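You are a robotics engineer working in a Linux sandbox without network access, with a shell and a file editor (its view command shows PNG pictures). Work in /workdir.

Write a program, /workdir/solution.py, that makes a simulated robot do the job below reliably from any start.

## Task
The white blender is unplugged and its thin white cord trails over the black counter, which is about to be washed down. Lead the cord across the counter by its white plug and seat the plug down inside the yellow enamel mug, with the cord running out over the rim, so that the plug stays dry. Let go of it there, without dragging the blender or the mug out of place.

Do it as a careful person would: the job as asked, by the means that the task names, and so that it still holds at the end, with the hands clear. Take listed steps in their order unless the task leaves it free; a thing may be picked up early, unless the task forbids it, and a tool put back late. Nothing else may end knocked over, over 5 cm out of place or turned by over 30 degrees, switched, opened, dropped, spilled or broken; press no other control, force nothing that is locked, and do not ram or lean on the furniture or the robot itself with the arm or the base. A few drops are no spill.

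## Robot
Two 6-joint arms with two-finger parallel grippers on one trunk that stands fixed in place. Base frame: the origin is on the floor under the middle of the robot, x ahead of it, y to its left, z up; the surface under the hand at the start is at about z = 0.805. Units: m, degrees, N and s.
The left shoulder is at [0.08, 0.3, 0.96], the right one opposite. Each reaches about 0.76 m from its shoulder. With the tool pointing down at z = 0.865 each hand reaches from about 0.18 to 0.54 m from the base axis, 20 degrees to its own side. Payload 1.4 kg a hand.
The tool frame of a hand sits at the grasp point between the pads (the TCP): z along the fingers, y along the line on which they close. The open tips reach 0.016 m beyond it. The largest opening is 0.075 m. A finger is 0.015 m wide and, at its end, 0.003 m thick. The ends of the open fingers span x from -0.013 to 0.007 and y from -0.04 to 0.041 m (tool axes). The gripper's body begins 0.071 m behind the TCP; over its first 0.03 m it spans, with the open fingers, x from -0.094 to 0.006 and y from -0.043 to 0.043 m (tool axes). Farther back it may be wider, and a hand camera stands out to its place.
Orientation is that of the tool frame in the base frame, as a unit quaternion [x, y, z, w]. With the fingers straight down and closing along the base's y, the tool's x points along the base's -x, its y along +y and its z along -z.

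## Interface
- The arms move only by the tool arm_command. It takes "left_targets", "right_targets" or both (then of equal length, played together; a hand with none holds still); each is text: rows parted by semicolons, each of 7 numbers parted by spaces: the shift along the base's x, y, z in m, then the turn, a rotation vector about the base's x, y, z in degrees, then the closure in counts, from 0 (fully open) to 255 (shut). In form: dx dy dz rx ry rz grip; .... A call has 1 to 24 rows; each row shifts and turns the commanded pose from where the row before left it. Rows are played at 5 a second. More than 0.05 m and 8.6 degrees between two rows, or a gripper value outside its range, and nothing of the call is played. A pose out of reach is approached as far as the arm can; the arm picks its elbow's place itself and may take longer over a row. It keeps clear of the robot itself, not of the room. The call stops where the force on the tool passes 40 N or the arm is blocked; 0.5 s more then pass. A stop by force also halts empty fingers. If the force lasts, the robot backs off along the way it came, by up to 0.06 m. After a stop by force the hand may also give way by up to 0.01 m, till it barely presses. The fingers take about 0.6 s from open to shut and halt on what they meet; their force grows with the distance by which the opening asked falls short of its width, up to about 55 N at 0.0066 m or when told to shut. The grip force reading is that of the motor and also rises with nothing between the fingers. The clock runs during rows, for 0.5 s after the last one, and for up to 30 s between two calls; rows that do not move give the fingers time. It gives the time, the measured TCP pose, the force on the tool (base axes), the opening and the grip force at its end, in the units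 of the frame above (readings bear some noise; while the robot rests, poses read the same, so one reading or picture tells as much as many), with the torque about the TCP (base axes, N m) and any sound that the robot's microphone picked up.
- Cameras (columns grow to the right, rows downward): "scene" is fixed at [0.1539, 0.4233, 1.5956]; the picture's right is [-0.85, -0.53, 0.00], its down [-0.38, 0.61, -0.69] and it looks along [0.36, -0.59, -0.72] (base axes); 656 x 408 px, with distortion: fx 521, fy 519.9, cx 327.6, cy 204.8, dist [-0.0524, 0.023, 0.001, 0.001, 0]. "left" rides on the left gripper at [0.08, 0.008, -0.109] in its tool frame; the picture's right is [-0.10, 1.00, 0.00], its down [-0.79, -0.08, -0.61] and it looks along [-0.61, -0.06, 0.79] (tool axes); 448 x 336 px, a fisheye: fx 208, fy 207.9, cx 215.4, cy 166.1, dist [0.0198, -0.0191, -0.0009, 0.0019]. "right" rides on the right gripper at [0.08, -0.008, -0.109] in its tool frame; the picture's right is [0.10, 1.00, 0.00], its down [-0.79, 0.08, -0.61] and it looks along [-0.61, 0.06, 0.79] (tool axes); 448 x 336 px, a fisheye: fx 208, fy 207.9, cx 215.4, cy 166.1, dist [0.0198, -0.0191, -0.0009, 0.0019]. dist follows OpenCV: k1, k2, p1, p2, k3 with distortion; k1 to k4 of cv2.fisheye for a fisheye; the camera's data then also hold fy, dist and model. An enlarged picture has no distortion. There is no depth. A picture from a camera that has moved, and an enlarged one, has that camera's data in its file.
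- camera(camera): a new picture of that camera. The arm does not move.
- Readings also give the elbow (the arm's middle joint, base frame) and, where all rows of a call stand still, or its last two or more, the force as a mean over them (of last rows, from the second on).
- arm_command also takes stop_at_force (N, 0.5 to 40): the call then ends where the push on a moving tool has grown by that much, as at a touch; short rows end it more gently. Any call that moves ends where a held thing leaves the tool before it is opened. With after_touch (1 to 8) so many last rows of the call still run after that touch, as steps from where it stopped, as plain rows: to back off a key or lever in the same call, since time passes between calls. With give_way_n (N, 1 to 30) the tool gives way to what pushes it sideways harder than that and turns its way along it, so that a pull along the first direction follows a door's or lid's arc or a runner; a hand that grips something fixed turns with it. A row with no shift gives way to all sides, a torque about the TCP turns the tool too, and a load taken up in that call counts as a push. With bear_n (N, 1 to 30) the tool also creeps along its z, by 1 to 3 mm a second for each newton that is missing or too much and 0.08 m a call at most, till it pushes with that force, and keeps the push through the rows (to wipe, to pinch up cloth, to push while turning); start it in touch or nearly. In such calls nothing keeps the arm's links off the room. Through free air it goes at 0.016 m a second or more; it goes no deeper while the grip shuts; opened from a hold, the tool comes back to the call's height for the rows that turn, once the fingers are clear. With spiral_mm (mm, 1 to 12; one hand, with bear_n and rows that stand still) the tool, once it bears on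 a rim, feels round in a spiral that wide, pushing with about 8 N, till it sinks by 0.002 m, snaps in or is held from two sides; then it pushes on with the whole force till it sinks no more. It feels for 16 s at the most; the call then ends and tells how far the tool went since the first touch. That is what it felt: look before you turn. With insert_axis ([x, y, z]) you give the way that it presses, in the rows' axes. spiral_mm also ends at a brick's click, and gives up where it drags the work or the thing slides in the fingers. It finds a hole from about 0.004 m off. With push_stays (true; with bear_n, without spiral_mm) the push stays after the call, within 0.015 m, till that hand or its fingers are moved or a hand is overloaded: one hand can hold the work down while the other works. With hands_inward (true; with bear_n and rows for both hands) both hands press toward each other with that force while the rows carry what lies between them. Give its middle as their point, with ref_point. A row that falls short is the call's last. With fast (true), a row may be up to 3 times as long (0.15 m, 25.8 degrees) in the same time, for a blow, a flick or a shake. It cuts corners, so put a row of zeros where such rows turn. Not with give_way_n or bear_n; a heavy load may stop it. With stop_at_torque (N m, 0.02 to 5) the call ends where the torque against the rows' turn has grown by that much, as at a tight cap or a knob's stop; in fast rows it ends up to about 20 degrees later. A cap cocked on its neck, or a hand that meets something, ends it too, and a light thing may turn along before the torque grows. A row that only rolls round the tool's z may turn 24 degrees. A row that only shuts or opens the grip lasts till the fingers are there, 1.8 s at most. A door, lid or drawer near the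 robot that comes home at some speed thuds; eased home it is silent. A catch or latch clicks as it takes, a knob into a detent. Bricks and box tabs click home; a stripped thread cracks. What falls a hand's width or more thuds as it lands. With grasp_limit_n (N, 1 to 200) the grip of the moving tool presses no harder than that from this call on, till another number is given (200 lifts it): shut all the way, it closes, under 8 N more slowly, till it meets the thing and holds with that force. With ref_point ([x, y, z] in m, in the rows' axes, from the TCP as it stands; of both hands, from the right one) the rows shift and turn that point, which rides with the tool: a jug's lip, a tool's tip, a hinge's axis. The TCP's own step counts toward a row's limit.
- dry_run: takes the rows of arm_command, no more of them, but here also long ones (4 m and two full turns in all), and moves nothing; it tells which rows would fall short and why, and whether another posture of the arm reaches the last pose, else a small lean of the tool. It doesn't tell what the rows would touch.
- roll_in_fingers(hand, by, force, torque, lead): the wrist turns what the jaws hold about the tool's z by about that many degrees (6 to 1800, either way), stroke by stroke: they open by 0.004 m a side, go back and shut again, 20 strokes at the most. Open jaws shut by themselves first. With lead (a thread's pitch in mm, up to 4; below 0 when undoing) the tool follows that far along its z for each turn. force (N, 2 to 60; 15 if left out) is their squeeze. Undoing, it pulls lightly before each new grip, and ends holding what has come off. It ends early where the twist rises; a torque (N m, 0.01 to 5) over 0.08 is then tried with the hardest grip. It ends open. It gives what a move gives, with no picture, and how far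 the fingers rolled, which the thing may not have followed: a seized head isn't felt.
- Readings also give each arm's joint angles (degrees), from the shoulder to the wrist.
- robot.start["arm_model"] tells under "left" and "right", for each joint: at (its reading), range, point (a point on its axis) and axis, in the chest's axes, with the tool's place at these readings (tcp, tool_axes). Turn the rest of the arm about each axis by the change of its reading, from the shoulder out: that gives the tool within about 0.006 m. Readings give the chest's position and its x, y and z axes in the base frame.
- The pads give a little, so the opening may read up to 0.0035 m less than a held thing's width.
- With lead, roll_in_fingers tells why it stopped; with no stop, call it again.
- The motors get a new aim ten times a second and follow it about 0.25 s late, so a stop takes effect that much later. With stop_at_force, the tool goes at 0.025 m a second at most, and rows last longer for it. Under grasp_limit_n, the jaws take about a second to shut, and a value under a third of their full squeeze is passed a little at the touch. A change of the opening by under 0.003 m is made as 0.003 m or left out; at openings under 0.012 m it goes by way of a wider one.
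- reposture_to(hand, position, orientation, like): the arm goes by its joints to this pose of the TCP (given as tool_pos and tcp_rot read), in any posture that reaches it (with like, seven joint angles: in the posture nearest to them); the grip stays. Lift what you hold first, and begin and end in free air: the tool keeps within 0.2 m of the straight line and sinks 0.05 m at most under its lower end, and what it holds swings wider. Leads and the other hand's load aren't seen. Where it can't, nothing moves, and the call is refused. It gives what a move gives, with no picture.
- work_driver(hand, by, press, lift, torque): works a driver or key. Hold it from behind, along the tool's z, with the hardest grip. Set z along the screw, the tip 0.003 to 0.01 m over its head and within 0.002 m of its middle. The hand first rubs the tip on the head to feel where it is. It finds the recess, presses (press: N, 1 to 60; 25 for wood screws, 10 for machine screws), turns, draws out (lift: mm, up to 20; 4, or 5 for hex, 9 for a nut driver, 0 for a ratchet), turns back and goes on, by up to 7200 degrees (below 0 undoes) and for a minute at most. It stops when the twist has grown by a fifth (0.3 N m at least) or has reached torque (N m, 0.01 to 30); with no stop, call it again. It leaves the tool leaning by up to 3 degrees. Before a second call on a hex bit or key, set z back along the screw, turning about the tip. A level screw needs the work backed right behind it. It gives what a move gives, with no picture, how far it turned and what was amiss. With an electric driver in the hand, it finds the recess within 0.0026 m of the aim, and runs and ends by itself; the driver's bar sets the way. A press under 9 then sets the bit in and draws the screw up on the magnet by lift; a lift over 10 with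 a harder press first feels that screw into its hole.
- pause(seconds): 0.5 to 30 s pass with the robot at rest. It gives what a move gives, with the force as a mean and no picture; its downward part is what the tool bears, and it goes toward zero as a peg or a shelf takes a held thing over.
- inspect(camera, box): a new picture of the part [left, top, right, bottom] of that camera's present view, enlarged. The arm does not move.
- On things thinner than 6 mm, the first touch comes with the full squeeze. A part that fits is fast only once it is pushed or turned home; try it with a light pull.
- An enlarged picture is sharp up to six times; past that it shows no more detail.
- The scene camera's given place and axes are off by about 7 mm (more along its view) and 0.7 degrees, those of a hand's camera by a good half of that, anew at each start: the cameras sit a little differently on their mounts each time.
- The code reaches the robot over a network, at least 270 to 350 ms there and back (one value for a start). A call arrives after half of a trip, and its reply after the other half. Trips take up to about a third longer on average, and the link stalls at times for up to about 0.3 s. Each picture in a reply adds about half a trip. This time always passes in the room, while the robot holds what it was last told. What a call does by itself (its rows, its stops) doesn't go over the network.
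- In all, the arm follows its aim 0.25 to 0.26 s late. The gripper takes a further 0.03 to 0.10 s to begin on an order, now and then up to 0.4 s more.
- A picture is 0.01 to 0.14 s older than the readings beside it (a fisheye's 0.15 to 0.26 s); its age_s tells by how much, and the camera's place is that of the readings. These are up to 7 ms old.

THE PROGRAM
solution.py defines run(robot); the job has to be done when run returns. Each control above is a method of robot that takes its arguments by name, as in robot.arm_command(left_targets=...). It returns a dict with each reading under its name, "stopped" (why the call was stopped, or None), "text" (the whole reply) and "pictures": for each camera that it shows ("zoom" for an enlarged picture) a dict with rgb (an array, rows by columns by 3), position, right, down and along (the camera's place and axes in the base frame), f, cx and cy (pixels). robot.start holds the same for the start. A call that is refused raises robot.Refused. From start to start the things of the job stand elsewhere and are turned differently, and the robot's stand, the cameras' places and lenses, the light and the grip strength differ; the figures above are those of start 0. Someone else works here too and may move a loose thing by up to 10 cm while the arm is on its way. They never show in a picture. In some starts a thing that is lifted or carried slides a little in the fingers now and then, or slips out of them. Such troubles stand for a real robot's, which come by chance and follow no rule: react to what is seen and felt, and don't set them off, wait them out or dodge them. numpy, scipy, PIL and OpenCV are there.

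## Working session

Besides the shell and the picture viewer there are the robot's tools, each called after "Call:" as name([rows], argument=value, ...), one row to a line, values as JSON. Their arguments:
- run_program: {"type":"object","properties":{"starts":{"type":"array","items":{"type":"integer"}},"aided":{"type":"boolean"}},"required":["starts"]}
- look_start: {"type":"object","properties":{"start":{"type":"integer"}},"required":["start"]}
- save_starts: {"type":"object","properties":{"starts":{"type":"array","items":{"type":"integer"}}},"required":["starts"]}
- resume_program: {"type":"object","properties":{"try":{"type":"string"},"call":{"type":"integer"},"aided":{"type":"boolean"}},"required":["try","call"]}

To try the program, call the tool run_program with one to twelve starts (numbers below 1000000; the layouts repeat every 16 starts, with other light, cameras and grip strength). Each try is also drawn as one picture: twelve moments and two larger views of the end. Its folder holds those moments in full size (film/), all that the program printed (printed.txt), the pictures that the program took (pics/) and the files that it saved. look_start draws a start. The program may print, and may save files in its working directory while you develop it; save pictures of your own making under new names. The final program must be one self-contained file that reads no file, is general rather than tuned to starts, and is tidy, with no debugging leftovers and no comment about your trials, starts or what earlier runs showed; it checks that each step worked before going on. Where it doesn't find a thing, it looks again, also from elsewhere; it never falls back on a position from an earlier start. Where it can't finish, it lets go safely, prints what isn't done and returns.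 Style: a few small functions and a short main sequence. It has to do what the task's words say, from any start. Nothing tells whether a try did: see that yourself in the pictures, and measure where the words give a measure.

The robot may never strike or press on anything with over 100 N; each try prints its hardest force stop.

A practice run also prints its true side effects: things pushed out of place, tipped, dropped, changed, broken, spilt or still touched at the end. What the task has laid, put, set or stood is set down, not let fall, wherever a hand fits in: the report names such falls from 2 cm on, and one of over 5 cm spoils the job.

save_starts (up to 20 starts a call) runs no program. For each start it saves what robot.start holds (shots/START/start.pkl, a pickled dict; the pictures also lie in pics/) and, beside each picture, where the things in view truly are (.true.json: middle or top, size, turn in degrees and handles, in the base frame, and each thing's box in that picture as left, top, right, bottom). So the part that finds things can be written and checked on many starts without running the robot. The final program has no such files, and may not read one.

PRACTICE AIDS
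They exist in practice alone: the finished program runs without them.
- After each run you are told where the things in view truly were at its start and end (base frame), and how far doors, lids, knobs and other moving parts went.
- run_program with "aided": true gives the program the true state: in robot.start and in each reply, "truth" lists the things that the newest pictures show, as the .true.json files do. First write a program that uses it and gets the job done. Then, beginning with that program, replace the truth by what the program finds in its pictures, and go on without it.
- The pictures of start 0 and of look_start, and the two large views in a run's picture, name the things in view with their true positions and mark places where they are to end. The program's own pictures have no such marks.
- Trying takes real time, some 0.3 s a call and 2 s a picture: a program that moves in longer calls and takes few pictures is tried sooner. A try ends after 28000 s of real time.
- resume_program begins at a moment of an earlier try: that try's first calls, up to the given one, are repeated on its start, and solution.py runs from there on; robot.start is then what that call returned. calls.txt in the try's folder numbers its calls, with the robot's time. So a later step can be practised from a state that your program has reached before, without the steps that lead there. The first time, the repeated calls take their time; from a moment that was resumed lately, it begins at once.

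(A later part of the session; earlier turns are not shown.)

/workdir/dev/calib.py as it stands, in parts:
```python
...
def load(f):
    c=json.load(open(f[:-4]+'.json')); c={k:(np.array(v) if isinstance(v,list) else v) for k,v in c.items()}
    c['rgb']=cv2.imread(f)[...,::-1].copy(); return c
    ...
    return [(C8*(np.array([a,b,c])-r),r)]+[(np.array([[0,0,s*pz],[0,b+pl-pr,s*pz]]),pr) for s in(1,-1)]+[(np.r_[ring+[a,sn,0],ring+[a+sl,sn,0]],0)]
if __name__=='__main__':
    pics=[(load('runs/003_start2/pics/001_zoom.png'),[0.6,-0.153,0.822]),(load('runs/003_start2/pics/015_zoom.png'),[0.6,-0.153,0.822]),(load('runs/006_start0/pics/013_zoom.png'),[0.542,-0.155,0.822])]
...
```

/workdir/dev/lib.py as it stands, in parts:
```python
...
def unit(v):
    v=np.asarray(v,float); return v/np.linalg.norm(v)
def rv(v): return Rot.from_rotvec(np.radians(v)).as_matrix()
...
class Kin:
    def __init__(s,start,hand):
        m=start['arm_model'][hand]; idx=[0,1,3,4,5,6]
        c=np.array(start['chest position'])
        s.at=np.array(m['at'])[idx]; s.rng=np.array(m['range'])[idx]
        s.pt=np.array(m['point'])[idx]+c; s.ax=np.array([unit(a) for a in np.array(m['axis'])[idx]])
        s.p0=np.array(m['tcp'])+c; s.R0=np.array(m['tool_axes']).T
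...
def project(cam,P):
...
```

Call:
run_program(starts=[0,5,6,8,9,13], aided=true)

```text
start 0: the program ran to its end; ended at 21 s after 16 calls; force stops 0; side effects: none; picture: runs/007_start0/film.png
truly, at the start (base frame, m): blender plug middle [0.55, -0.153, 0.822], turned 95.0 degrees; enamel mug middle [0.559, 0.07, 0.845], turned 51.0 degrees; corner cupboard door bolt middle [0.372, 0.21, 0.657], slid to 0.0 (shut 0.0, open 0.03); slice of bread middle [0.449, -0.57, 0.825]; slice of bread middle [0.449, -0.57, 0.812]; coffee maker switch middle [0.7, 0.214, 0.821], turned to -12.0 degrees (shut -12.0, open 12.0); corner cupboard latch middle [0.37, 0.133, 0.604], turned to -0.0 degrees (shut 0.0, open 90.0); coffee carafe middle [0.762, 0.211, 0.904], turned -144.0 degrees; aluminium beaker middle [0.52, -0.685, 0.86], turned -90.0 degrees; sandwich press switch middle [0.629, -0.63, 0.833], turned to -7.0 degrees (shut -7.0, open 7.0); blender cord middle [0.79, -0.208, 0.815]; sandwich press plate middle [0.743, -0.52, 0.898], turned to -0.0 degrees (shut 0.0, open 100.0); big water bottle middle [0.795, 0.447, 0.982], turned -84.0 degrees; sandwich press middle [0.766, -0.52, 0.839], turned -90.0 degrees; blender dial middle [0.703, 0.001, 0.872], turned to 0.0 degrees (shut 0.0, open 100.0); coffee maker middle [0.81, 0.229, 0.955], turned -82.0 degrees
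truly, at the end (base frame, m): blender plug middle [0.55, -0.153, 0.822], turned 95.0 degrees; enamel mug middle [0.559, 0.07, 0.845], turned 51.0 degrees; blender dial middle [0.703, 0.001, 0.872], turned to 0.0 degrees (shut 0.0, open 100.0); blender cord middle [0.79, -0.208, 0.815]; blender middle [0.8, 0.015, 0.893], turned -82.0 degrees; blender rotor middle [0.8, 0.015, 0.987], turned to 0.0 degrees (shut 0.0, open 360.0); blender jug middle [0.797, 0.045, 1.079], turned 96.0 degrees; coffee maker lid middle [0.816, 0.23, 1.113], turned to -0.0 degrees (shut 0.0, open 93.0); lid middle [0.795, 0.447, 1.155], turned -84.0 degrees; sandwich press cord middle [0.895, -0.312, 0.884]; sandwich press plate middle [0.743, -0.52, 0.898], turned to -0.0 degrees (shut 0.0, open 100.0); coffee carafe middle [0.762, 0.211, 0.904], turned -144.0 degrees; coffee maker switch middle [0.7, 0.214, 0.821], turned to -12.0 degrees (shut -12.0, open 12.0); slice of bread middle [0.449, -0.57, 0.825]; slice of bread middle [0.449, -0.57, 0.812]; sandwich press middle [0.766, -0.52, 0.839], turned -90.0 degrees
truly, parts that move: corner cupboard door bolt slides from 0 (shut) to 30 (open) mm: 0 at the start, 0 to 0 on the way, 0 at the end; coffee maker switch turns from -12 (shut) to 12 (open) degrees: -12 at the start, -12 to -12 on the way, -12 at the end; corner cupboard latch turns from 0 (shut) to 90 (open) degrees: -0 at the start, -0 to -0 on the way, -0 at the end; sandwich press switch turns from -7 (shut) to 7 (open) degrees: -7 at the start, -7 to -7 on the way, -7 at the end; sandwich press plate turns from 0 (shut) to 100 (open) degrees: -0 at the start, -0 to -0 on the way, -0 at the end; blender dial turns from 0 (shut) to 100 (open) degrees: 0 at the start, 0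 to 0 on the way, 0 at the end; coffee maker lid turns from 0 (shut) to 93 (open) degrees: -0 at the start, -0 to -0 on the way, -0 at the end; blender rotor turns from 0 (shut) to 360 (open) degrees: 0 at the start, 0 to 0 on the way, 0 at the end
a p [ 0.536  -0.1613  0.9041] err [1.  1.7 7.1] rot [ 0.3 -0.7  0.8] w 0.0749 f [-0.6 -0.1  2.8] q [17.9 27.2 93.9 20.7 97.4  9.6] t 14.3
b p [ 0.5357 -0.1615  0.9032] err [0.7 1.5 6.2] rot [ 0.2 -0.6  0.8] w 0.0749 f [-1.3  0.3  1.5] q [17.9 27.3 94.  20.7 97.4  9.6] t 18.1
c p [ 0.5356 -0.1616  0.903 ] err [0.6 1.4 6. ] rot [ 0.2 -0.6  0.8] w 0.0749 f [-0.5  0.3  1.8] q [17.9 27.3 94.  20.7 97.4  9.6] t 20.7

start 5: the program ran to its end; ended at 22 s after 16 calls; force stops 0; side effects: none; picture: runs/007_start5/film.png
truly, at the start (base frame, m): blender plug middle [0.6, -0.103, 0.822], turned 95.0 degrees; enamel mug middle [0.507, 0.136, 0.845], turned 72.0 degrees; corner cupboard door bolt middle [0.422, 0.26, 0.657], slid to 0.0 (shut 0.0, open 0.03); slice of bread middle [0.499, -0.52, 0.825]; slice of bread middle [0.499, -0.52, 0.812]; corner cupboard latch middle [0.42, 0.183, 0.604], turned to -0.0 degrees (shut 0.0, open 90.0); coffee maker switch middle [0.75, 0.264, 0.821], turned to -12.0 degrees (shut -12.0, open 12.0); aluminium beaker middle [0.57, -0.635, 0.86], turned -90.0 degrees; sandwich press switch middle [0.679, -0.58, 0.833], turned to -7.0 degrees (shut -7.0, open 7.0); coffee carafe middle [0.812, 0.261, 0.904], turned -144.0 degrees; sandwich press plate middle [0.793, -0.47, 0.898], turned to -0.0 degrees (shut 0.0, open 100.0); blender dial middle [0.753, 0.051, 0.872], turned to 0.0 degrees (shut 0.0, open 100.0); aluminium beaker middle [0.56, -0.72, 0.86],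 turned -90.0 degrees; sandwich press middle [0.816, -0.47, 0.839], turned -90.0 degrees
truly, at the end (base frame, m): blender plug middle [0.6, -0.103, 0.822], turned 95.0 degrees; enamel mug middle [0.507, 0.136, 0.845], turned 72.0 degrees; blender dial middle [0.753, 0.051, 0.872], turned to 0.0 degrees (shut 0.0, open 100.0); blender cord middle [0.84, -0.158, 0.815]; blender middle [0.85, 0.065, 0.893], turned -82.0 degrees; blender rotor middle [0.85, 0.065, 0.987], turned to 0.0 degrees (shut 0.0, open 360.0); blender jug middle [0.847, 0.095, 1.079], turned 96.0 degrees; sandwich press cord middle [0.945, -0.262, 0.884]; coffee maker lid middle [0.866, 0.28, 1.113], turned to -0.0 degrees (shut 0.0, open 93.0); sandwich press plate middle [0.793, -0.47, 0.898], turned to -0.0 degrees (shut 0.0, open 100.0); sandwich press middle [0.816, -0.47, 0.839], turned -90.0 degrees; coffee maker switch middle [0.75, 0.264, 0.821], turned to -12.0 degrees (shut -12.0, open 12.0); coffee carafe middle [0.812, 0.261, 0.904], turned -144.0 degrees; lid middle [0.845, 0.497, 1.155], turned -84.0 degrees; blender lid middle [0.85, 0.064, 1.203], turned -81.0 degrees
truly, parts that move: corner cupboard door bolt slides from 0 (shut) to 30 (open) mm: 0 at the start, 0 to 0 on the way, 0 at the end; corner cupboard latch turns from 0 (shut) to 90 (open) degrees: -0 at the start, -0 to -0 on the way, -0 at the end; coffee maker switch turns from -12 (shut) to 12 (open) degrees: -12 at the start, -12 to -12 on the way, -12 at the end; sandwich press switch turns from -7 (shut) to 7 (open) degrees: -7 at the start, -7 to -7 on the way, -7 at the end; sandwich press plate turns from 0 (shut) to 100 (open) degrees: -0 at the start, -0 to -0 on the way, -0 at the end; blender dial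 turns from 0 (shut) to 100 (open) degrees: 0 at the start, 0 to 0 on the way, 0 at the end; coffee maker lid turns from 0 (shut) to 93 (open) degrees: -0 at the start, -0 to -0 on the way, -0 at the end; blender rotor turns from 0 (shut) to 360 (open) degrees: 0 at the start, 0 to 0 on the way, 0 at the end
a p [ 0.5812 -0.1147  0.9004] err [-3.8 -1.7  3.4] rot [-0.3  0.6  0.6] w 0.075 f [-10.   -4.2  -0.8] q [21.5 41.8 70.6 31.3 99.8 12.7] t 15.0
b p [ 0.5819 -0.1152  0.9015] err [-3.1 -2.2  4.5] rot [-0.2  0.4  0.5] w 0.075 f [-5.1 -2.4 -0.1] q [21.5 41.8 70.4 31.3 99.8 12.6] t 18.9
c p [ 0.5821 -0.1152  0.9016] err [-2.9 -2.2  4.6] rot [-0.3  0.4  0.4] w 0.075 f [-4.8 -1.7 -0.2] q [21.4 41.8 70.4 31.3 99.8 12.6] t 21.5

start 6: the program ran to its end; ended at 23 s after 16 calls; force stops 0; side effects: none; picture: runs/007_start6/film.png
truly, at the start (base frame, m): blender plug middle [0.65, -0.053, 0.822], turned 95.0 degrees; enamel mug middle [0.569, 0.177, 0.845], turned 3.0 degrees; slice of bread middle [0.549, -0.47, 0.825]; corner cupboard door bolt middle [0.472, 0.31, 0.657], slid to 0.0 (shut 0.0, open 0.03); slice of bread middle [0.549, -0.47, 0.812]; corner cupboard latch middle [0.47, 0.233, 0.604], turned to -0.0 degrees (shut 0.0, open 90.0); aluminium beaker middle [0.62, -0.585, 0.86], turned -90.0 degrees; coffee maker switch middle [0.8, 0.314, 0.821], turned to -12.0 degrees (shut -12.0, open 12.0); sandwich press switch middle [0.729, -0.53, 0.833], turned to -7.0 degrees (shut -7.0, open 7.0); aluminium beaker middle [0.61, -0.67, 0.86], turned -90.0 degrees
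truly, at the end (base frame, m): blender plug middle [0.65, -0.053, 0.822], turned 95.0 degrees; enamel mug middle [0.569, 0.177, 0.845], turned 3.0 degrees; blender dial middle [0.803, 0.101, 0.872], turned to 0.0 degrees (shut 0.0, open 100.0); blender cord middle [0.89, -0.108, 0.815]; blender middle [0.9, 0.115, 0.893], turned -82.0 degrees; blender rotor middle [0.9, 0.115, 0.987], turned to 0.0 degrees (shut 0.0, open 360.0); blender jug middle [0.897, 0.145, 1.079], turned 96.0 degrees; sandwich press cord middle [0.995, -0.212, 0.884]; sandwich press plate middle [0.843, -0.42, 0.898], turned to -0.0 degrees (shut 0.0, open 100.0); coffee maker switch middle [0.8, 0.314, 0.821], turned to -12.0 degrees (shut -12.0, open 12.0); blender lid middle [0.9, 0.114, 1.203], turned -81.0 degrees; sandwich press middle [0.866, -0.42, 0.839], turned -90.0 degrees; coffee carafe middle [0.862, 0.311, 0.904], turned -144.0 degrees
truly, parts that move: corner cupboard door bolt slides from 0 (shut) to 30 (open) mm: 0 at the start, 0 to 0 on the way, 0 at the end; corner cupboard latch turns from 0 (shut) to 90 (open) degrees: -0 at the start, -0 to -0 on the way, -0 at the end; coffee maker switch turns from -12 (shut) to 12 (open) degrees: -12 at the start, -12 to -12 on the way, -12 at the end; sandwich press switch turns from -7 (shut) to 7 (open) degrees: -7 at the start, -7 to -7 on the way, -7 at the end; blender dial turns from 0 (shut) to 100 (open) degrees: 0 at the start, 0 to 0 on the way, 0 at the end; blender rotor turns from 0 (shut) to 360 (open) degrees: 0 at the start, 0 to 0 on the way, 0 at the end; sandwich press plate turns from 0 (shut) to 100 (open) degrees: -0 at the start, -0 to -0 on the way, -0 at the end
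a p [ 0.631  -0.0651  0.8991] err [-4.  -2.1  2.1] rot [-0.2  0.5  0.3] w 0.075 f [-4.5 -3.9 -0.2] q [ 25.5  49.7  63.4  19.3 105.3  13.3] t 15.9
b p [ 0.6313 -0.0649  0.8995] err [-3.7 -1.9  2.5] rot [-0.1  0.4  0.4] w 0.075 f [-4.  -2.5  0.2] q [ 25.5  49.7  63.3  19.2 105.3  13.3] t 19.9
c p [ 0.6313 -0.0647  0.8995] err [-3.7 -1.7  2.5] rot [-0.1  0.4  0.4] w 0.075 f [-4.3 -4.4 -0.4] q [ 25.5  49.7  63.3  19.2 105.3  13.3] t 22.6

start 8: the program ran to its end; ended at 21 s after 16 calls; force stops 0; side effects: none; picture: runs/007_start8/film.png
truly, at the start (base frame, m): blender plug middle [0.55, -0.102, 0.822], turned -78.0 degrees; enamel mug middle [0.613, -0.001, 0.845], turned -134.0 degrees; slice of bread middle [0.449, -0.52, 0.825]; corner cupboard door bolt middle [0.372, 0.26, 0.657], slid to 0.0 (shut 0.0, open 0.03); slice of bread middle [0.449, -0.52, 0.812]; corner cupboard latch middle [0.37, 0.183, 0.604], turned to -0.0 degrees (shut 0.0, open 90.0); coffee maker switch middle [0.7, 0.264, 0.821], turned to -12.0 degrees (shut -12.0, open 12.0); aluminium beaker middle [0.52, -0.635, 0.86], turned -90.0 degrees; sandwich press switch middle [0.629, -0.58, 0.833], turned to -7.0 degrees (shut -7.0, open 7.0); coffee carafe middle [0.762, 0.261, 0.904], turned -144.0 degrees; sandwich press plate middle [0.743, -0.47, 0.898], turned to -0.0 degrees (shut 0.0, open 100.0); blender dial middle [0.703, 0.051, 0.872], turned to 0.0 degrees (shut 0.0, open 100.0); sandwich press middle [0.766, -0.47, 0.839], turned -90.0 degrees; aluminium beaker middle [0.51, -0.72, 0.86], turned -90.0 degrees; coffee maker middle [0.81, 0.279, 0.955], turned -82.0 degrees; blender cord middle [0.71, -0.004, 0.831]
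truly, at the end (base frame, m): blender plug middle [0.55, -0.102, 0.822], turned -78.0 degrees; enamel mug middle [0.613, -0.001, 0.845], turned -134.0 degrees; blender cord middle [0.71, -0.004, 0.831]; blender dial middle [0.703, 0.051, 0.872], turned to 0.0 degrees (shut 0.0, open 100.0); blender middle [0.8, 0.065, 0.893], turned -82.0 degrees; blender rotor middle [0.8, 0.065, 0.987], turned to 0.0 degrees (shut 0.0, open 360.0); blender jug middle [0.797, 0.095, 1.079], turned 96.0 degrees; coffee maker lid middle [0.816, 0.28, 1.113], turned to -0.0 degrees (shut 0.0, open 93.0); sandwich press cord middle [0.895, -0.262, 0.884]; lid middle [0.795, 0.497, 1.155], turned -84.0 degrees; coffee carafe middle [0.762, 0.261, 0.904], turned -144.0 degrees; coffee maker switch middle [0.7, 0.264, 0.821], turned to -12.0 degrees (shut -12.0, open 12.0); blender lid middle [0.8, 0.064, 1.203], turned -81.0 degrees; sandwich press plate middle [0.743, -0.47, 0.898], turned to -0.0 degrees (shut 0.0, open 100.0); sandwich press middle [0.766, -0.47, 0.839], turned -90.0 degrees
truly, parts that move: corner cupboard door bolt slides from 0 (shut) to 30 (open) mm: 0 at the start, 0 to 0 on the way, 0 at the end; corner cupboard latch turns from 0 (shut) to 90 (open) degrees: -0 at the start, -0 to -0 on the way, -0 at the end; coffee maker switch turns from -12 (shut) to 12 (open) degrees: -12 at the start, -12 to -12 on the way, -12 at the end; sandwich press switch turns from -7 (shut) to 7 (open) degrees: -7 at the start, -7 to -7 on the way, -7 at the end; sandwich press plate turns from 0 (shut) to 100 (open) degrees: -0 at the start, -0 to -0 on the way, -0 at the end; blender dial turns from 0 (shut) to 100 (open) degrees: 0 at the start, 0 to 0 on the way, 0 at the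 end; coffee maker lid turns from 0 (shut) to 93 (open) degrees: -0 at the start, -0 to -0 on the way, -0 at the end; blender rotor turns from 0 (shut) to 360 (open) degrees: 0 at the start, 0 to 0 on the way, 0 at the end
a p [ 0.5335 -0.1114  0.9029] err [-1.5  0.6  5.9] rot [ 0.1 -0.4  0.5] w 0.0749 f [-1.6  0.2  2.5] q [23.2 30.4 89.2 22.5 96.6  8.4] t 14.4
b p [ 0.5333 -0.1116  0.9026] err [-1.7  0.4  5.6] rot [ 0.1 -0.4  0.5] w 0.0749 f [-0.5  0.   2.2] q [23.1 30.4 89.2 22.5 96.6  8.4] t 18.2
c p [ 0.5333 -0.1117  0.9024] err [-1.7  0.3  5.4] rot [ 0.1 -0.3  0.5] w 0.0749 f [ 0.2 -0.1  0.7] q [23.1 30.5 89.2 22.5 96.6  8.4] t 20.8

start 9: the program ran to its end; ended at 22 s after 16 calls; force stops 0; side effects: none; picture: runs/007_start9/film.png
truly, at the start (base frame, m): blender plug middle [0.55, -0.053, 0.822], turned 95.0 degrees; enamel mug middle [0.533, 0.211, 0.845], turned -43.0 degrees; slice of bread middle [0.449, -0.47, 0.825]; slice of bread middle [0.449, -0.47, 0.812]; corner cupboard door bolt middle [0.372, 0.31, 0.657], slid to 0.0 (shut 0.0, open 0.03); corner cupboard latch middle [0.37, 0.233, 0.604], turned to -0.0 degrees (shut 0.0, open 90.0); coffee maker switch middle [0.7, 0.314, 0.821], turned to -12.0 degrees (shut -12.0, open 12.0); aluminium beaker middle [0.52, -0.585, 0.86], turned -90.0 degrees; sandwich press switch middle [0.629, -0.53, 0.833], turned to -7.0 degrees (shut -7.0, open 7.0); blender dial middle [0.703, 0.101, 0.872], turned to 0.0 degrees (shut 0.0, open 100.0); sandwich press plate middle [0.743, -0.42, 0.898], turned to -0.0 degrees (shut 0.0, open 100.0); coffee carafe middle [0.762, 0.311, 0.904], turned -144.0 degrees; sandwich press middle [0.766, -0.42, 0.839], turned -90.0 degrees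; aluminium beaker middle [0.51, -0.67, 0.86], turned -90.0 degrees; coffee maker middle [0.81, 0.329, 0.955], turned -82.0 degrees; blender cord middle [0.79, -0.108, 0.815]
truly, at the end (base frame, m): blender plug middle [0.55, -0.053, 0.822], turned 95.0 degrees; enamel mug middle [0.533, 0.211, 0.845], turned -43.0 degrees; blender dial middle [0.703, 0.101, 0.872], turned to 0.0 degrees (shut 0.0, open 100.0); blender cord middle [0.79, -0.108, 0.815]; blender middle [0.8, 0.115, 0.893], turned -82.0 degrees; blender rotor middle [0.8, 0.115, 0.987], turned to 0.0 degrees (shut 0.0, open 360.0); coffee maker lid middle [0.816, 0.33, 1.113], turned to -0.0 degrees (shut 0.0, open 93.0); blender jug middle [0.797, 0.145, 1.079], turned 96.0 degrees; sandwich press cord middle [0.895, -0.212, 0.884]; blender lid middle [0.8, 0.114, 1.203], turned -81.0 degrees; coffee carafe middle [0.762, 0.311, 0.904], turned -144.0 degrees; coffee maker switch middle [0.7, 0.314, 0.821], turned to -12.0 degrees (shut -12.0, open 12.0); sandwich press plate middle [0.743, -0.42, 0.898], turned to -0.0 degrees (shut 0.0, open 100.0); sandwich press middle [0.766, -0.42, 0.839], turned -90.0 degrees; lid middle [0.795, 0.547, 1.155], turned -84.0 degrees
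truly, parts that move: corner cupboard door bolt slides from 0 (shut) to 30 (open) mm: 0 at the start, 0 to 0 on the way, 0 at the end; corner cupboard latch turns from 0 (shut) to 90 (open) degrees: -0 at the start, -0 to -0 on the way, -0 at the end; coffee maker switch turns from -12 (shut) to 12 (open) degrees: -12 at the start, -12 to -12 on the way, -12 at the end; sandwich press switch turns from -7 (shut) to 7 (open) degrees: -7 at the start, -7 to -7 on the way, -7 at the end; blender dial turns from 0 (shut) to 100 (open) degrees: 0 at the start, 0 to 0 on the way, 0 at the end; sandwich press plate turns from 0 (shut) to 100 (open) degrees: -0 at the start, -0 to -0 on the way, -0 at the end; coffee maker lid turns from 0 (shut) to 93 (open) degrees: -0 at the start, -0 to -0 on the way, -0 at the end; blender rotor turns from 0 (shut) to 360 (open) degrees: 0 at the start, 0 to 0 on the way, 0 at the end
a p [ 0.5348 -0.0632  0.9026] err [-0.2 -0.2  5.6] rot [ 0.5 -0.3  0.3] w 0.075 f [-2.1 -1.1  1.6] q [ 29.4  36.3  79.5  28.3 104.4  19.7] t 15.4
b p [ 0.5346 -0.0631  0.9024] err [-0.4 -0.1  5.4] rot [ 0.5 -0.2  0.2] w 0.075 f [-0.3 -0.9  0.8] q [ 29.4  36.3  79.5  28.3 104.4  19.7] t 19.4
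c p [ 0.5345 -0.0631  0.9022] err [-0.5 -0.1  5.2] rot [ 0.5 -0.2  0.2] w 0.075 f [ 0.2 -0.6  1.8] q [ 29.4  36.3  79.5  28.3 104.4  19.7] t 22.1

start 13: the program ran to its end; ended at 23 s after 16 calls; force stops 0; side effects: none; picture: runs/007_start13/film.png
truly, at the start (base frame, m): blender plug middle [0.65, -0.153, 0.822], turned 81.0 degrees; enamel mug middle [0.682, -0.041, 0.845], turned -26.0 degrees; corner cupboard door bolt middle [0.472, 0.21, 0.657], slid to 0.0 (shut 0.0, open 0.03); slice of bread middle [0.549, -0.57, 0.825]; slice of bread middle [0.549, -0.57, 0.812]; corner cupboard latch middle [0.47, 0.133, 0.604], turned to -0.0 degrees (shut 0.0, open 90.0); coffee maker switch middle [0.8, 0.214, 0.821], turned to -12.0 degrees (shut -12.0, open 12.0); aluminium beaker middle [0.62, -0.685, 0.86], turned -90.0 degrees
truly, at the end (base frame, m): blender plug middle [0.65, -0.153, 0.822], turned 81.0 degrees; enamel mug middle [0.682, -0.041, 0.845], turned -26.0 degrees; blender dial middle [0.803, 0.001, 0.872], turned to 0.0 degrees (shut 0.0, open 100.0); blender cord middle [0.918, -0.196, 0.812]; blender middle [0.9, 0.015, 0.893], turned -82.0 degrees; blender rotor middle [0.9, 0.015, 0.987], turned to 0.0 degrees (shut 0.0, open 360.0); blender jug middle [0.897, 0.045, 1.079], turned 96.0 degrees; sandwich press cord middle [0.995, -0.312, 0.884]; sandwich press plate middle [0.843, -0.52, 0.898], turned to -0.0 degrees (shut 0.0, open 100.0); coffee maker switch middle [0.8, 0.214, 0.821], turned to -12.0 degrees (shut -12.0, open 12.0); slice of bread middle [0.549, -0.57, 0.825]; slice of bread middle [0.549, -0.57, 0.812]; sandwich press middle [0.866, -0.52, 0.839], turned -90.0 degrees; blender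 lid middle [0.9, 0.014, 1.203], turned -81.0 degrees; corner cupboard latch middle [0.47, 0.133, 0.604], turned to -0.0 degrees (shut 0.0, open 90.0); coffee carafe middle [0.862, 0.211, 0.904], turned -144.0 degrees
truly, parts that move: corner cupboard door bolt slides from 0 (shut) to 30 (open) mm: 0 at the start, 0 to 0 on the way, 0 at the end; corner cupboard latch turns from 0 (shut) to 90 (open) degrees: -0 at the start, -0 to -0 on the way, -0 at the end; coffee maker switch turns from -12 (shut) to 12 (open) degrees: -12 at the start, -12 to -12 on the way, -12 at the end; blender dial turns from 0 (shut) to 100 (open) degrees: 0 at the start, 0 to 0 on the way, 0 at the end; blender rotor turns from 0 (shut) to 360 (open) degrees: 0 at the start, 0 to 0 on the way, 0 at the end; sandwich press plate turns from 0 (shut) to 100 (open) degrees: -0 at the start, -0 to -0 on the way, -0 at the end
a p [ 0.6294 -0.1605  0.9006] err [-5.6  2.5  3.6] rot [0.1 0.4 0.4] w 0.0751 f [-7.5 -2.6  1. ] q [ 18.1  42.6  75.2  15.8 109.9  18. ] t 15.7
b p [ 0.6296 -0.1609  0.9006] err [-5.4  2.1  3.6] rot [0.1 0.4 0.4] w 0.0751 f [-3.5 -1.  -0.5] q [ 18.   42.6  75.2  15.8 109.9  18. ] t 19.7
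c p [ 0.6297 -0.161   0.9007] err [-5.3  2.   3.7] rot [0.1 0.4 0.4] w 0.0751 f [-3.6 -1.2  0.4] q [ 18.   42.6  75.2  15.8 109.9  18. ] t 22.3
```

```bash
cd /workdir; python3 - <<'EOF'
import pickle,cv2,numpy as np
rows=[]
for s in (0,6,8,13):
    d=pickle.load(open(f'runs/007_start{s}/data.pkl','rb'))
    r=[]
    for k in ('righttips','lefttips','survey','plugnear'):
        im=d[k]['pic']['rgb'][...,::-1]; im=np.uint8(255*(im/255.)**0.7)
        r.append(cv2.resize(im,(340,270),interpolation=cv2.INTER_AREA))
    rows.append(np.hstack(r))
print({k:(v['pic']['rgb'].shape,round(v['pic']['f'])) for k,v in d.items() if isinstance(v,dict)})
cv2.imwrite('viz/a.png',np.vstack(rows))
EOF
```

```text
{'rightwall': ((336, 448, 3), 208), 'righttips': ((448, 448, 3), 531), 'leftwall': ((336, 448, 3), 208), 'lefttips': ((448, 448, 3), 530), 'scene': ((408, 656, 3), 415), 'survey': ((336, 448, 3), 208), 'plugfar': ((448, 448, 3), 1094), 'mugfar': ((448, 448, 3), 732), 'near': ((336, 448, 3), 208), 'plugnear': ((448, 448, 3), 693)}
```

View /workdir/viz/a.png

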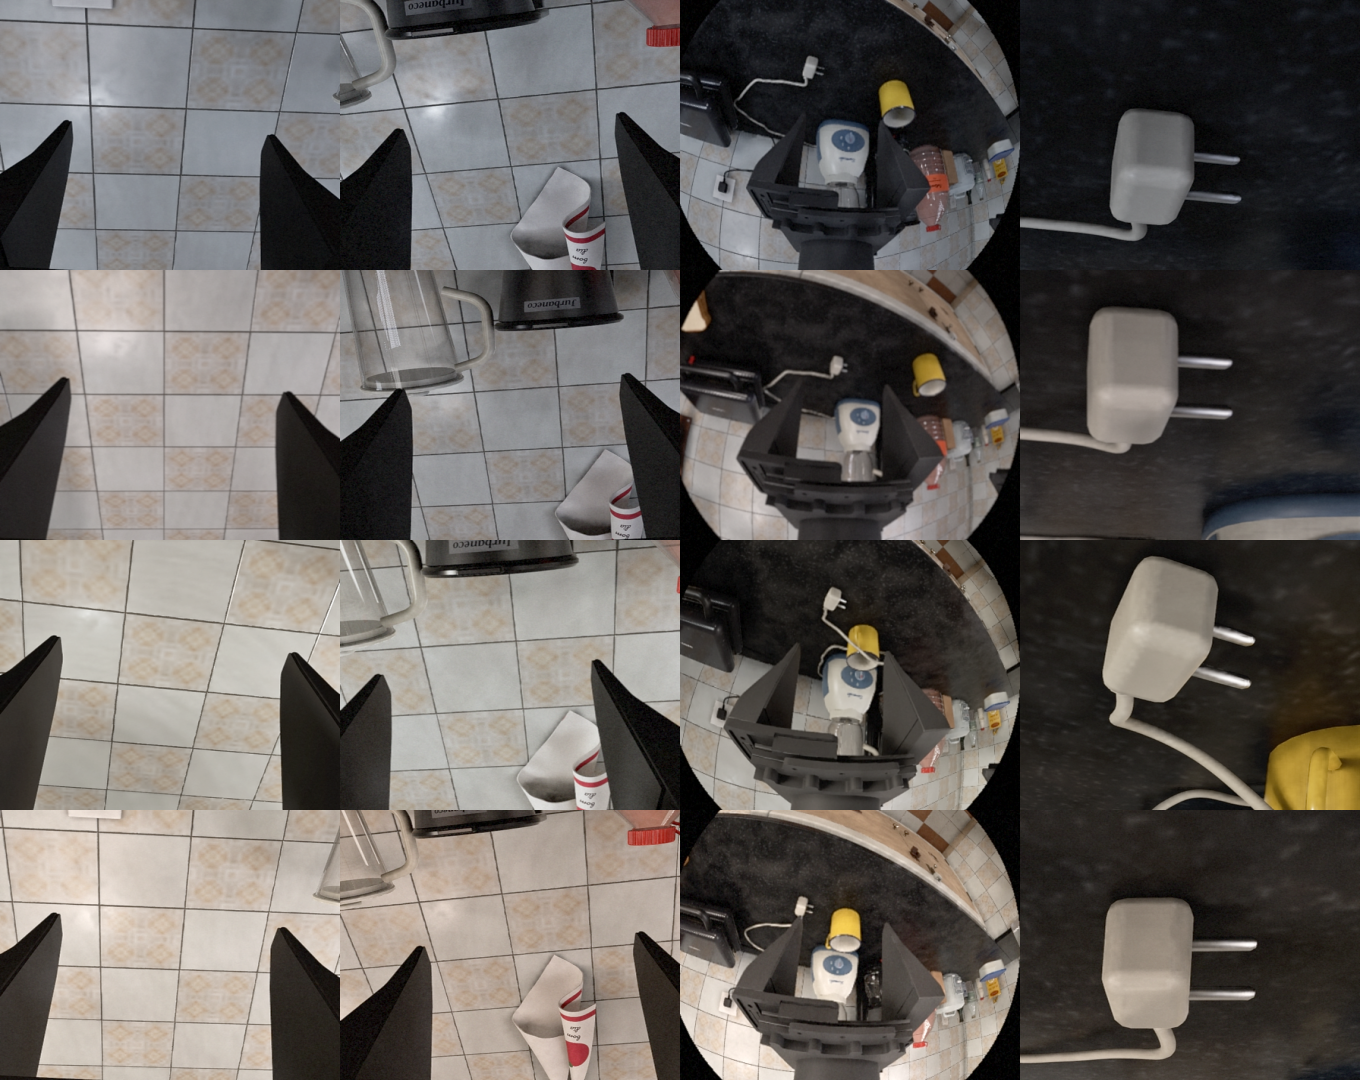

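```bash
cd /workdir; cat > dev/vis.py <<'EOF'
# ---------------------------------------------------------------- geometry
COUNTER = 0.805
UP = np.array([0., 0., 1.])
CIRCLE = np.array([[np.cos(a), np.sin(a)] for a in np.radians(np.arange(0, 360, 15))])
CORNERS = np.array([[a, b, c] for a in (-1, 1) for b in (-1, 1) for c in (-1, 1)], float)

# Plug axes: x toward the cord, y along the pins, origin in the middle of the block.
PLUG_HALF = np.array([0.018, 0.012, 0.017])
PLUG_PARTS = [(CORNERS * (PLUG_HALF - 0.005), 0.005),
              (np.array([[0, 0, 0.0095], [0, 0.029, 0.0095]]), 0.002),
              (np.array([[0, 0, -0.0095], [0, 0.029, -0.0095]]), 0.002),
              (np.array([[0.018, 0, 0], [0.031, 0, 0]]), 0.0043)]
MUG_RADIUS, MUG_HEIGHT, MUG_YELLOW = 0.0375, 0.080, 0.077


def rays(pic, uv):
    """Unit view rays of pixels, in the base frame."""
    xy = (np.asarray(uv, float).reshape(-1, 2) - [pic["cx"], pic["cy"]]) / [pic["f"], pic.get("fy", pic["f"])]
    if pic.get("model") == "fisheye":
        table = np.linspace(0, 1.7, 400)
        seen = table * np.polyval([*pic["dist"][::-1], 1], table ** 2)
        r = np.linalg.norm(xy, axis=1) + 1e-12
        angle = np.interp(r, seen, table)
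        d = np.c_[xy * (np.sin(angle) / r)[:, None], np.cos(angle)]
    else:
        if pic.get("dist") is not None:
            xy = cv2.undistortPoints(xy[:, None], np.eye(3), np.asarray(pic["dist"], float))[:, 0]
        d = np.c_[xy, np.ones(len(xy))]
    d = d @ np.array([pic["right"], pic["down"], pic["along"]])
    return d / np.linalg.norm(d, axis=1)[:, None]


class Canvas:
    """A plane across the line of sight at a thing's distance, on which outlines are compared in metres."""

    def __init__(self, pic, middle):
        self.eye = pic["position"]
        self.distance = np.linalg.norm(middle - self.eye)
        along = unit(middle - self.eye)
        right = unit(np.cross(pic["down"], along))
        self.axes = np.array([right, np.cross(along, right), along]).T

    def flat(self, directions):
        d = directions @ self.axes
        return self.distance * d[:, :2] / d[:, 2:]

    def outline(self, points, radius=0.0):
        """Convex outline of balls round these points."""
        q = self.flat(points - self.eye)
        if radius:
            scale = radius * self.distance / ((points - self.eye) @ self.axes[:, 2])
            q = (q[:, None] + scale[:, None, None] * CIRCLE).reshape(-1, 2)
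        return q[cv2.convexHull(np.float32(q * 1000), returnPoints=False)[:, 0]]


def outside(points, outline):
    """How far points lie outside a convex outline (negative: inside)."""
    edges = np.roll(outline, -1, 0) - outline
    normals = np.c_[edges[:, 1], -edges[:, 0]] / (np.linalg.norm(edges, axis=1)[:, None] + 1e-12)
    return (points @ normals.T - (outline * normals).sum(1)).max(1)


def plug_gaps(canvas, points, place, turn):
    return np.min([outside(points, canvas.outline(place + p @ turn.T, r)) for p, r in PLUG_PARTS], 0)


def mug_gaps(canvas, points, place, turn):
    """Distances from the outline of the yellow wall; place is the middle of the rim."""
    top, foot = (place + np.c_[MUG_RADIUS * CIRCLE, np.full(len(CIRCLE), z - MUG_HEIGHT)] @ turn.T
                 for z in (MUG_YELLOW, 0))
    whole = outside(points, canvas.outline(np.r_[top, foot]))
    return np.maximum(whole, -outside(points, canvas.outline(top)))


def fit(pic, edge, gaps, place, turn, slack, scales=(3, 1, 0.4)):
    """Pose at which a model's outline lies on the edge pixels, and the share of the edge that it explains.

    slack: how far the pose may stray from the guess, as x, y, z in mm and about x, y, z in degrees."""
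    canvas = Canvas(pic, place)
    points = canvas.flat(rays(pic, edge[::max(1, len(edge) // 160)]))
    pixel = max(1.0, 2500 * canvas.distance / pic["f"])

    def misses(x):
        return 1000 * gaps(canvas, points, place + x[:3] / 1000, rv(x[3:]) @ turn)

    def cost(x, scale):
        m = misses(x) / (scale * pixel)
        return np.r_[np.sign(m) * np.sqrt(np.log1p(m * m)), 1.5 * x / slack]

    x = np.zeros(6)
    for scale in scales:
        x = least_squares(cost, x, args=(scale,), ftol=1e-3, max_nfev=20).x
    return place + x[:3] / 1000, rv(x[3:]) @ turn, np.mean(abs(misses(x)) < 0.5 * pixel)


def disc(radius):
    size = 2 * max(1, int(round(radius))) + 1
    return cv2.getStructuringElement(cv2.MORPH_ELLIPSE, (size, size))


def edge_of(mask):
    """Pixels on the outline of a mask, but for the picture's border."""
    contours = cv2.findContours(np.uint8(mask), cv2.RETR_EXTERNAL, cv2.CHAIN_APPROX_NONE)[0]
    edge = np.concatenate([c[:, 0] for c in contours]) if contours else np.zeros((0, 2), int)
    return edge[((edge > 0) & (edge < np.array(mask.shape[::-1]) - 1)).all(1)].astype(float)


def shades(pic):
    """Brightness (gamma-compressed, 0 to 1), a mask of what is yellow and one of what has hardly any colour."""
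    rgb = cv2.GaussianBlur(pic["rgb"].astype(np.float32), (0, 0), 0.8)
    r, g, b = rgb.transpose(2, 0, 1)
    yellow = (b < 0.55 * g) & (g > 0.62 * r) & (g < 1.1 * r) & (g - b > 18)
    return np.sqrt(rgb.mean(2) / 255), yellow, rgb.min(2) > 0.62 * rgb.max(2)


def fingertips(pic):
    """Pixels of the two dark fingertips before a light wall, from the picture's left to its right."""
    bright = shades(pic)[0]
    level = cv2.threshold(np.uint8(255 * bright), 0, 1, cv2.THRESH_OTSU)[0] / 255
    dark = cv2.morphologyEx(np.uint8(bright < level), cv2.MORPH_OPEN, disc(2))
    count, labels, stats, _ = cv2.connectedComponentsWithStats(dark)
    tips = []
    for k in range(1, count):
        if stats[k, 1] + stats[k, 3] == len(dark) and stats[k, 4] > 0.01 * dark.size:
            v, u = np.nonzero(labels == k)
            tips.append([u[v <= v.min() + 3].mean(), v[v <= v.min() + 3].mean() - 1.5])
    return sorted(tips)
EOF
cat > dev/t1.py <<'EOF'
import pickle
exec(open('dev/lib.py').read()); exec(open('dev/vis.py').read())
np.set_printoptions(precision=1,suppress=True,linewidth=200)
def calib(e):
    pic=e['pic']; t=fingertips(pic)
    if len(t)!=2: return None
    d=rays(pic,t)@e['R']; eye=(pic['position']-e['p'])@e['R']
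    P=np.array([[0.0065,s*(e['w']/2+0.0013),0.016] for s in(-1,1)])
    M=[np.eye(3)-np.outer(a,a) for a in d]
    return np.linalg.solve(sum(M),sum(m@p for m,p in zip(M,P)))-eye
def bright_blob(pic,guess):
    b,y,grey=shades(pic); px=pic['f']/np.linalg.norm(guess-pic['position'])
    lvl=(np.percentile(b,30)+np.percentile(b[grey],97))/2
    lo,hi=np.percentile(b,30),np.percentile(b[grey],98)
    m=np.uint8((b>lo+0.4*(hi-lo))&grey)
    D=cv2.distanceTransform(m,cv2.DIST_L2,3); v,u=np.unravel_index(D.argmax(),D.shape)
    L=cv2.connectedComponents(m)[1]; e=edge_of(L==L[v,u]); e=e[np.hypot(*(e-[u,v]).T)<0.04*px]
    return e,pic['position']+rays(pic,[u,v])[0]*np.linalg.norm(guess-pic['position'])
def draw(pic,edge,outl,place):
    im=np.uint8(255*(pic['rgb'][...,::-1]/255.)**0.7).copy(); C=Canvas(pic,place)
    for u,v in edge.astype(int): im[v,u]=(0,255,0)
    for P,r in outl:
        h=C.outline(P,r); cv2.polylines(im,[np.int32(project(pic,C.eye+np.c_[h,np.full(len(h),C.distance)]@C.axes.T)*16)],True,(0,0,255),1,cv2.LINE_AA,4)
    return im
if __name__=='__main__':
  import time
  ims=[];ds=[]
  for s in (0,5,6,8,9,13):
    d=pickle.load(open(f'runs/007_start{s}/data.pkl','rb'))
    dr,dl=calib(d['righttips']),calib(d['lefttips']); ds+=[x for x in(dr,dl) if x is not None]
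    print(s,'cam',dr*1000,None if dl is None else dl*1000)
    true=d['plug']+rv([0,0,d['h']])@[0,-0.0095,0]
    for k in ('plugfar','plugnear'):
        pic=dict(d[k]['pic']); pic['position']=pic['position']+d[k]['R']@dr
        e,g=bright_blob(pic,true); t0=time.time()
        p,R,sc=fit(pic,e,plug_gaps,g,rv([0,0,0]),np.array([50,50,20,5,5,30]))
        print('  ',k,(p-true)*1000,np.degrees(Rot.from_matrix(R@rv([0,0,-d['h']])).as_rotvec()),round(sc,2),round(time.time()-t0,2))
        ims.append(draw(pic,e,[(p+P@R.T,r) for P,r in PLUG_PARTS],p))
    pic=dict(d['mugfar']['pic']); pic['position']=pic['position']+d['mugfar']['R']@dr
    y=shades(pic)[1]; y=cv2.morphologyEx(np.uint8(y),cv2.MORPH_OPEN,disc(10)); e=edge_of(y); true=d['mug']+[0,0,0.04]
    v,u=np.nonzero(y); g=pic['position']+rays(pic,[u.mean(),v.mean()])[0]*np.linalg.norm(d['mug']-pic['position'])+[0,0,0.045]
    p,R,sc=fit(pic,e,mug_gaps,g,np.eye(3),np.array([50,50,20,5,5,1]))
    print('   mug',(p-true)*1000,np.degrees(Rot.from_matrix(R).as_rotvec()),round(sc,2))
    ims.append(draw(pic,e,[(p+np.c_[MUG_RADIUS*CIRCLE,np.full(24,z-MUG_HEIGHT)]@R.T,0) for z in(0,MUG_YELLOW)],p))
  print(np.mean(ds,0)*1000,np.std(ds,0)*1000)
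  ims=[cv2.resize(i[40:-40,40:-40],(230,230),interpolation=cv2.INTER_AREA) for i in ims]
  cv2.imwrite('viz/a.png',np.vstack([np.hstack(ims[k::3]) for k in range(3)]))
EOF
python3 dev/t1.py
```

```text
0 cam [ 6.2 -0.4 -3. ] [-1.8  0.6  4.4]
   plugfar [13.5  3.9 -4.4] [-2.  -1.2 -3.7] 0.77 0.04
   plugnear [ 8.7 -1.  -2.1] [-2.6  1.1 -4.7] 0.73 0.05
   mug [-8.4 -4.4  5.5] [ 0.1 -2.6 -0. ] 0.95
5 cam [ 0.9 -3.8  3.9] [-0.5  0.6  3.3]
   plugfar [13.9 13.2  5.7] [ 1.6 -2.  -5.9] 0.78 0.04
   plugnear [8.3 7.3 5.8] [ 1.5 -1.3 -6.2] 0.78 0.04
   mug [-0.1 -3.8 23.5] [ 3.6 -3.9 -0.1] 0.94
6 cam [-4.5 -1.5  3.9] [-6.2 -1.3  4.7]
   plugfar [ -3.3  -0.6 -23.2] [-3.8  4.  -1. ] 0.78 0.04
   plugnear [  7.5  -8.4 -13. ] [-5.7  3.9 -3.7] 0.73 0.04
   mug [-30.5 -23.5 -13.6] [-1.   1.3 -0. ] 0.88
8 cam [-12.5   0.5   9.9] [0.9 8.3 4.3]
   plugfar [ -5.3  -2.7 -16.8] [  0.1   3.1 -15.8] 0.82 0.04
   plugnear [  1.9  -0.8 -11.5] [  0.8   3.9 -15.5] 0.83 0.04
   mug [-14.5 -16.9   1.2] [2.2 0.1 0.2] 0.67
9 cam [ 4.7 -1.1 -3.7] [1.9 0.9 3.3]
   plugfar [10.3 12.9 -1. ] [ 2.4 -0.7 -6.6] 0.78 0.03
   plugnear [6.2 9.2 1.1] [ 2.5  0.6 -6.6] 0.78 0.04
   mug [  3.8 -10.   24.5] [ 4.6 -2.3 -0. ] 0.92
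13 cam [-6.5  1.3  3.7] [ 2.4 -5.8  5.3]
   plugfar [19.7 13.5  2. ] [-1.9 -1.3  9. ] 0.81 0.03
   plugnear [10.  -0.   4.1] [-0.9  2.1 10.2] 0.83 0.04
   mug [-14.1   4.9  21.7] [ 1.1 -4.2  0.2] 0.91
[-1.2 -0.1  3.3] [5.1 3.2 3.4]
```

View /workdir/viz/a.png

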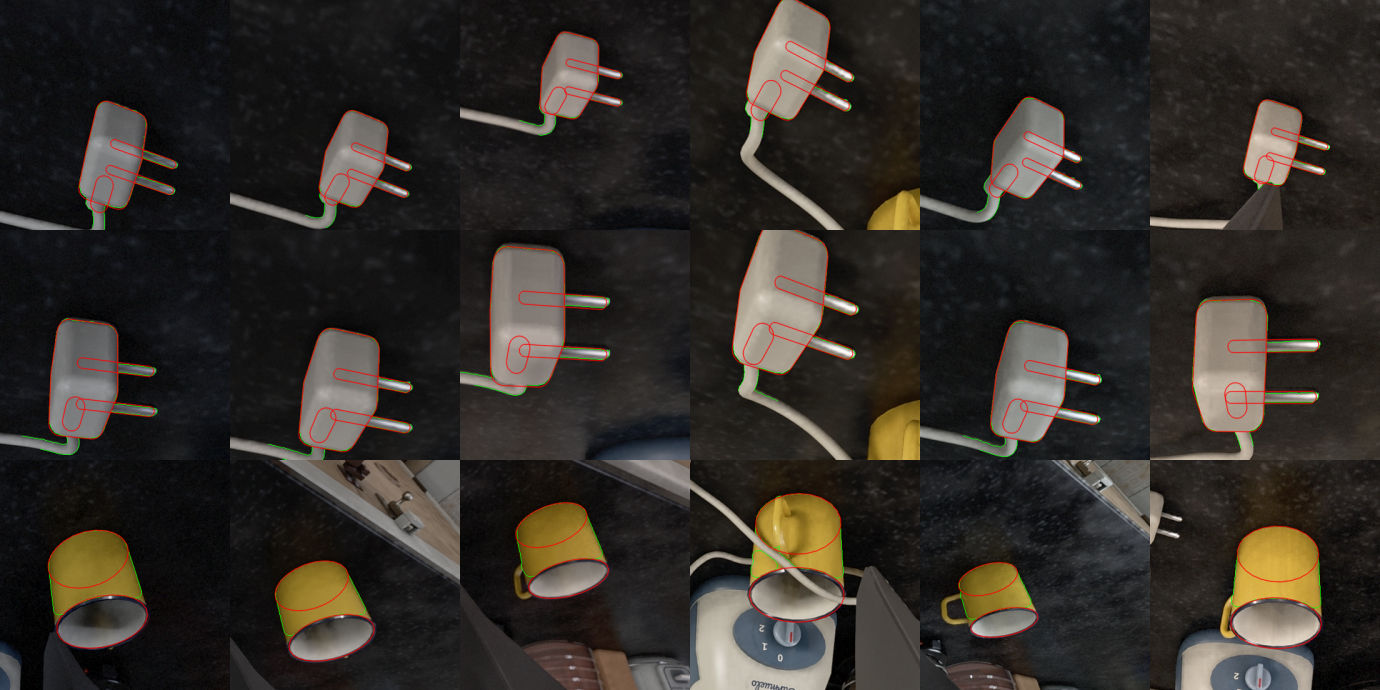

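```bash
cd /workdir; cat > dev/t2.py <<'EOF'
exec(open('dev/t1.py').read().split("if __name__")[0])
import json
from calib import load
data=[]
def add(pic,true,k):
    y=shades(pic)[1]; px=pic['f']/np.linalg.norm(true-pic['position'])
    y=cv2.morphologyEx(np.uint8(y),cv2.MORPH_OPEN,disc(0.006*px)); L=cv2.connectedComponents(y)[1]
    u,v=project(pic,true); vv,uu=np.nonzero(y); i=np.argmin(np.hypot(uu-u,vv-v)); y=L==L[vv[i],uu[i]]
    e=edge_of(y); v,u=np.nonzero(y); g=pic['position']+rays(pic,[u.mean(),v.mean()])[0]*np.linalg.norm(true-pic['position'])+[0,0,0.045]
    p,R,sc=fit(pic,e,mug_gaps,g,np.eye(3),np.array([50,50,20,5,5,1]))
    C=Canvas(pic,p); data.append((k,pic,true+[0,0,0.04],C,C.flat(rays(pic,e[::max(1,len(e)//200)])),p,R))
for s in (0,5,6,9,13):
    d=pickle.load(open(f'runs/007_start{s}/data.pkl','rb')); add(d['mugfar']['pic'],d['mug'],'hand')
add(load('runs/003_start2/pics/002_zoom.png'),np.array([0.5,0.068,0.845]),'scene')
add(load('runs/005_start0/pics/046_zoom.png'),np.array([0.5375,0.044,0.845]),'scene')
def res(x):
    global MUG_RADIUS,MUG_YELLOW
    MUG_RADIUS,MUG_YELLOW=x[0]/1000,x[1]/1000; o=[]
    for i,(k,pic,true,C,q,p,R) in enumerate(data):
        y=x[2+5*i:7+5*i]; P=p+y[:3]/1000
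        o.append(1000*mug_gaps(C,q,P,rv([y[3],y[4],0])@R))
        if k=='scene': o.append(np.full(50,(np.linalg.norm(P-pic['position'])-np.linalg.norm(true-pic['position']))*1000/50))
    return np.concatenate(o)
x=least_squares(res,np.r_[37.5,77,np.zeros(5*len(data))],loss='soft_l1',f_scale=0.3,max_nfev=60).x
np.set_printoptions(precision=2)
print(x[:2],np.median(abs(res(x))))
for i,(k,pic,true,C,q,p,R) in enumerate(data):
    y=x[2+5*i:7+5*i]; P=p+y[:3]/1000; print(k,(P-true)*1000,(np.linalg.norm(P-pic['position'])-np.linalg.norm(true-pic['position']))*1000,np.degrees(Rot.from_matrix(rv([y[3],y[4],0])@R).as_rotvec()))
EOF
PYTHONPATH=dev python3 dev/t2.py
```

```text
Traceback (most recent call last):
  File "/workdir/dev/t2.py", line 1, in <module>
    exec(open('dev/t1.py').read().split("if __name__")[0])
    ~~~~^^^^^^^^^^^^^^^^^^^^^^^^^^^^^^^^^^^^^^^^^^^^^^^^^^
  File "<string>", line 2, in <module>
  File "<string>", line 1, in <module>
ModuleNotFoundError: No module named 'cv2'
```

```bash
cd /workdir; python3 dev/t2.py
```

```text
[35.76 72.19] 0.29789493683883217
hand [-10.93 -11.32  18.12] -23.11963354997798 [-0.7  -1.97 -0.02]
hand [ -9.48 -13.88  40.18] -34.76818215144761 [ 2.83 -3.44 -0.1 ]
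hand [-44.2  -38.98   3.02] -50.300977071977 [-1.78  1.76 -0.  ]
hand [ -1.07 -27.55  37.23] -38.418836136424886 [ 4.06 -2.1   0.01]
hand [-33.89  -4.8   34.87] -45.958880728154625 [ 0.62 -3.27  0.23]
scene [ 19.59  21.32 -15.59] 0.8365057831997147 [ 21.87 -25.72   0.57]
scene [-41.43  19.13 -29.54] -0.7671251218169806 [6.46 9.35 0.69]
```

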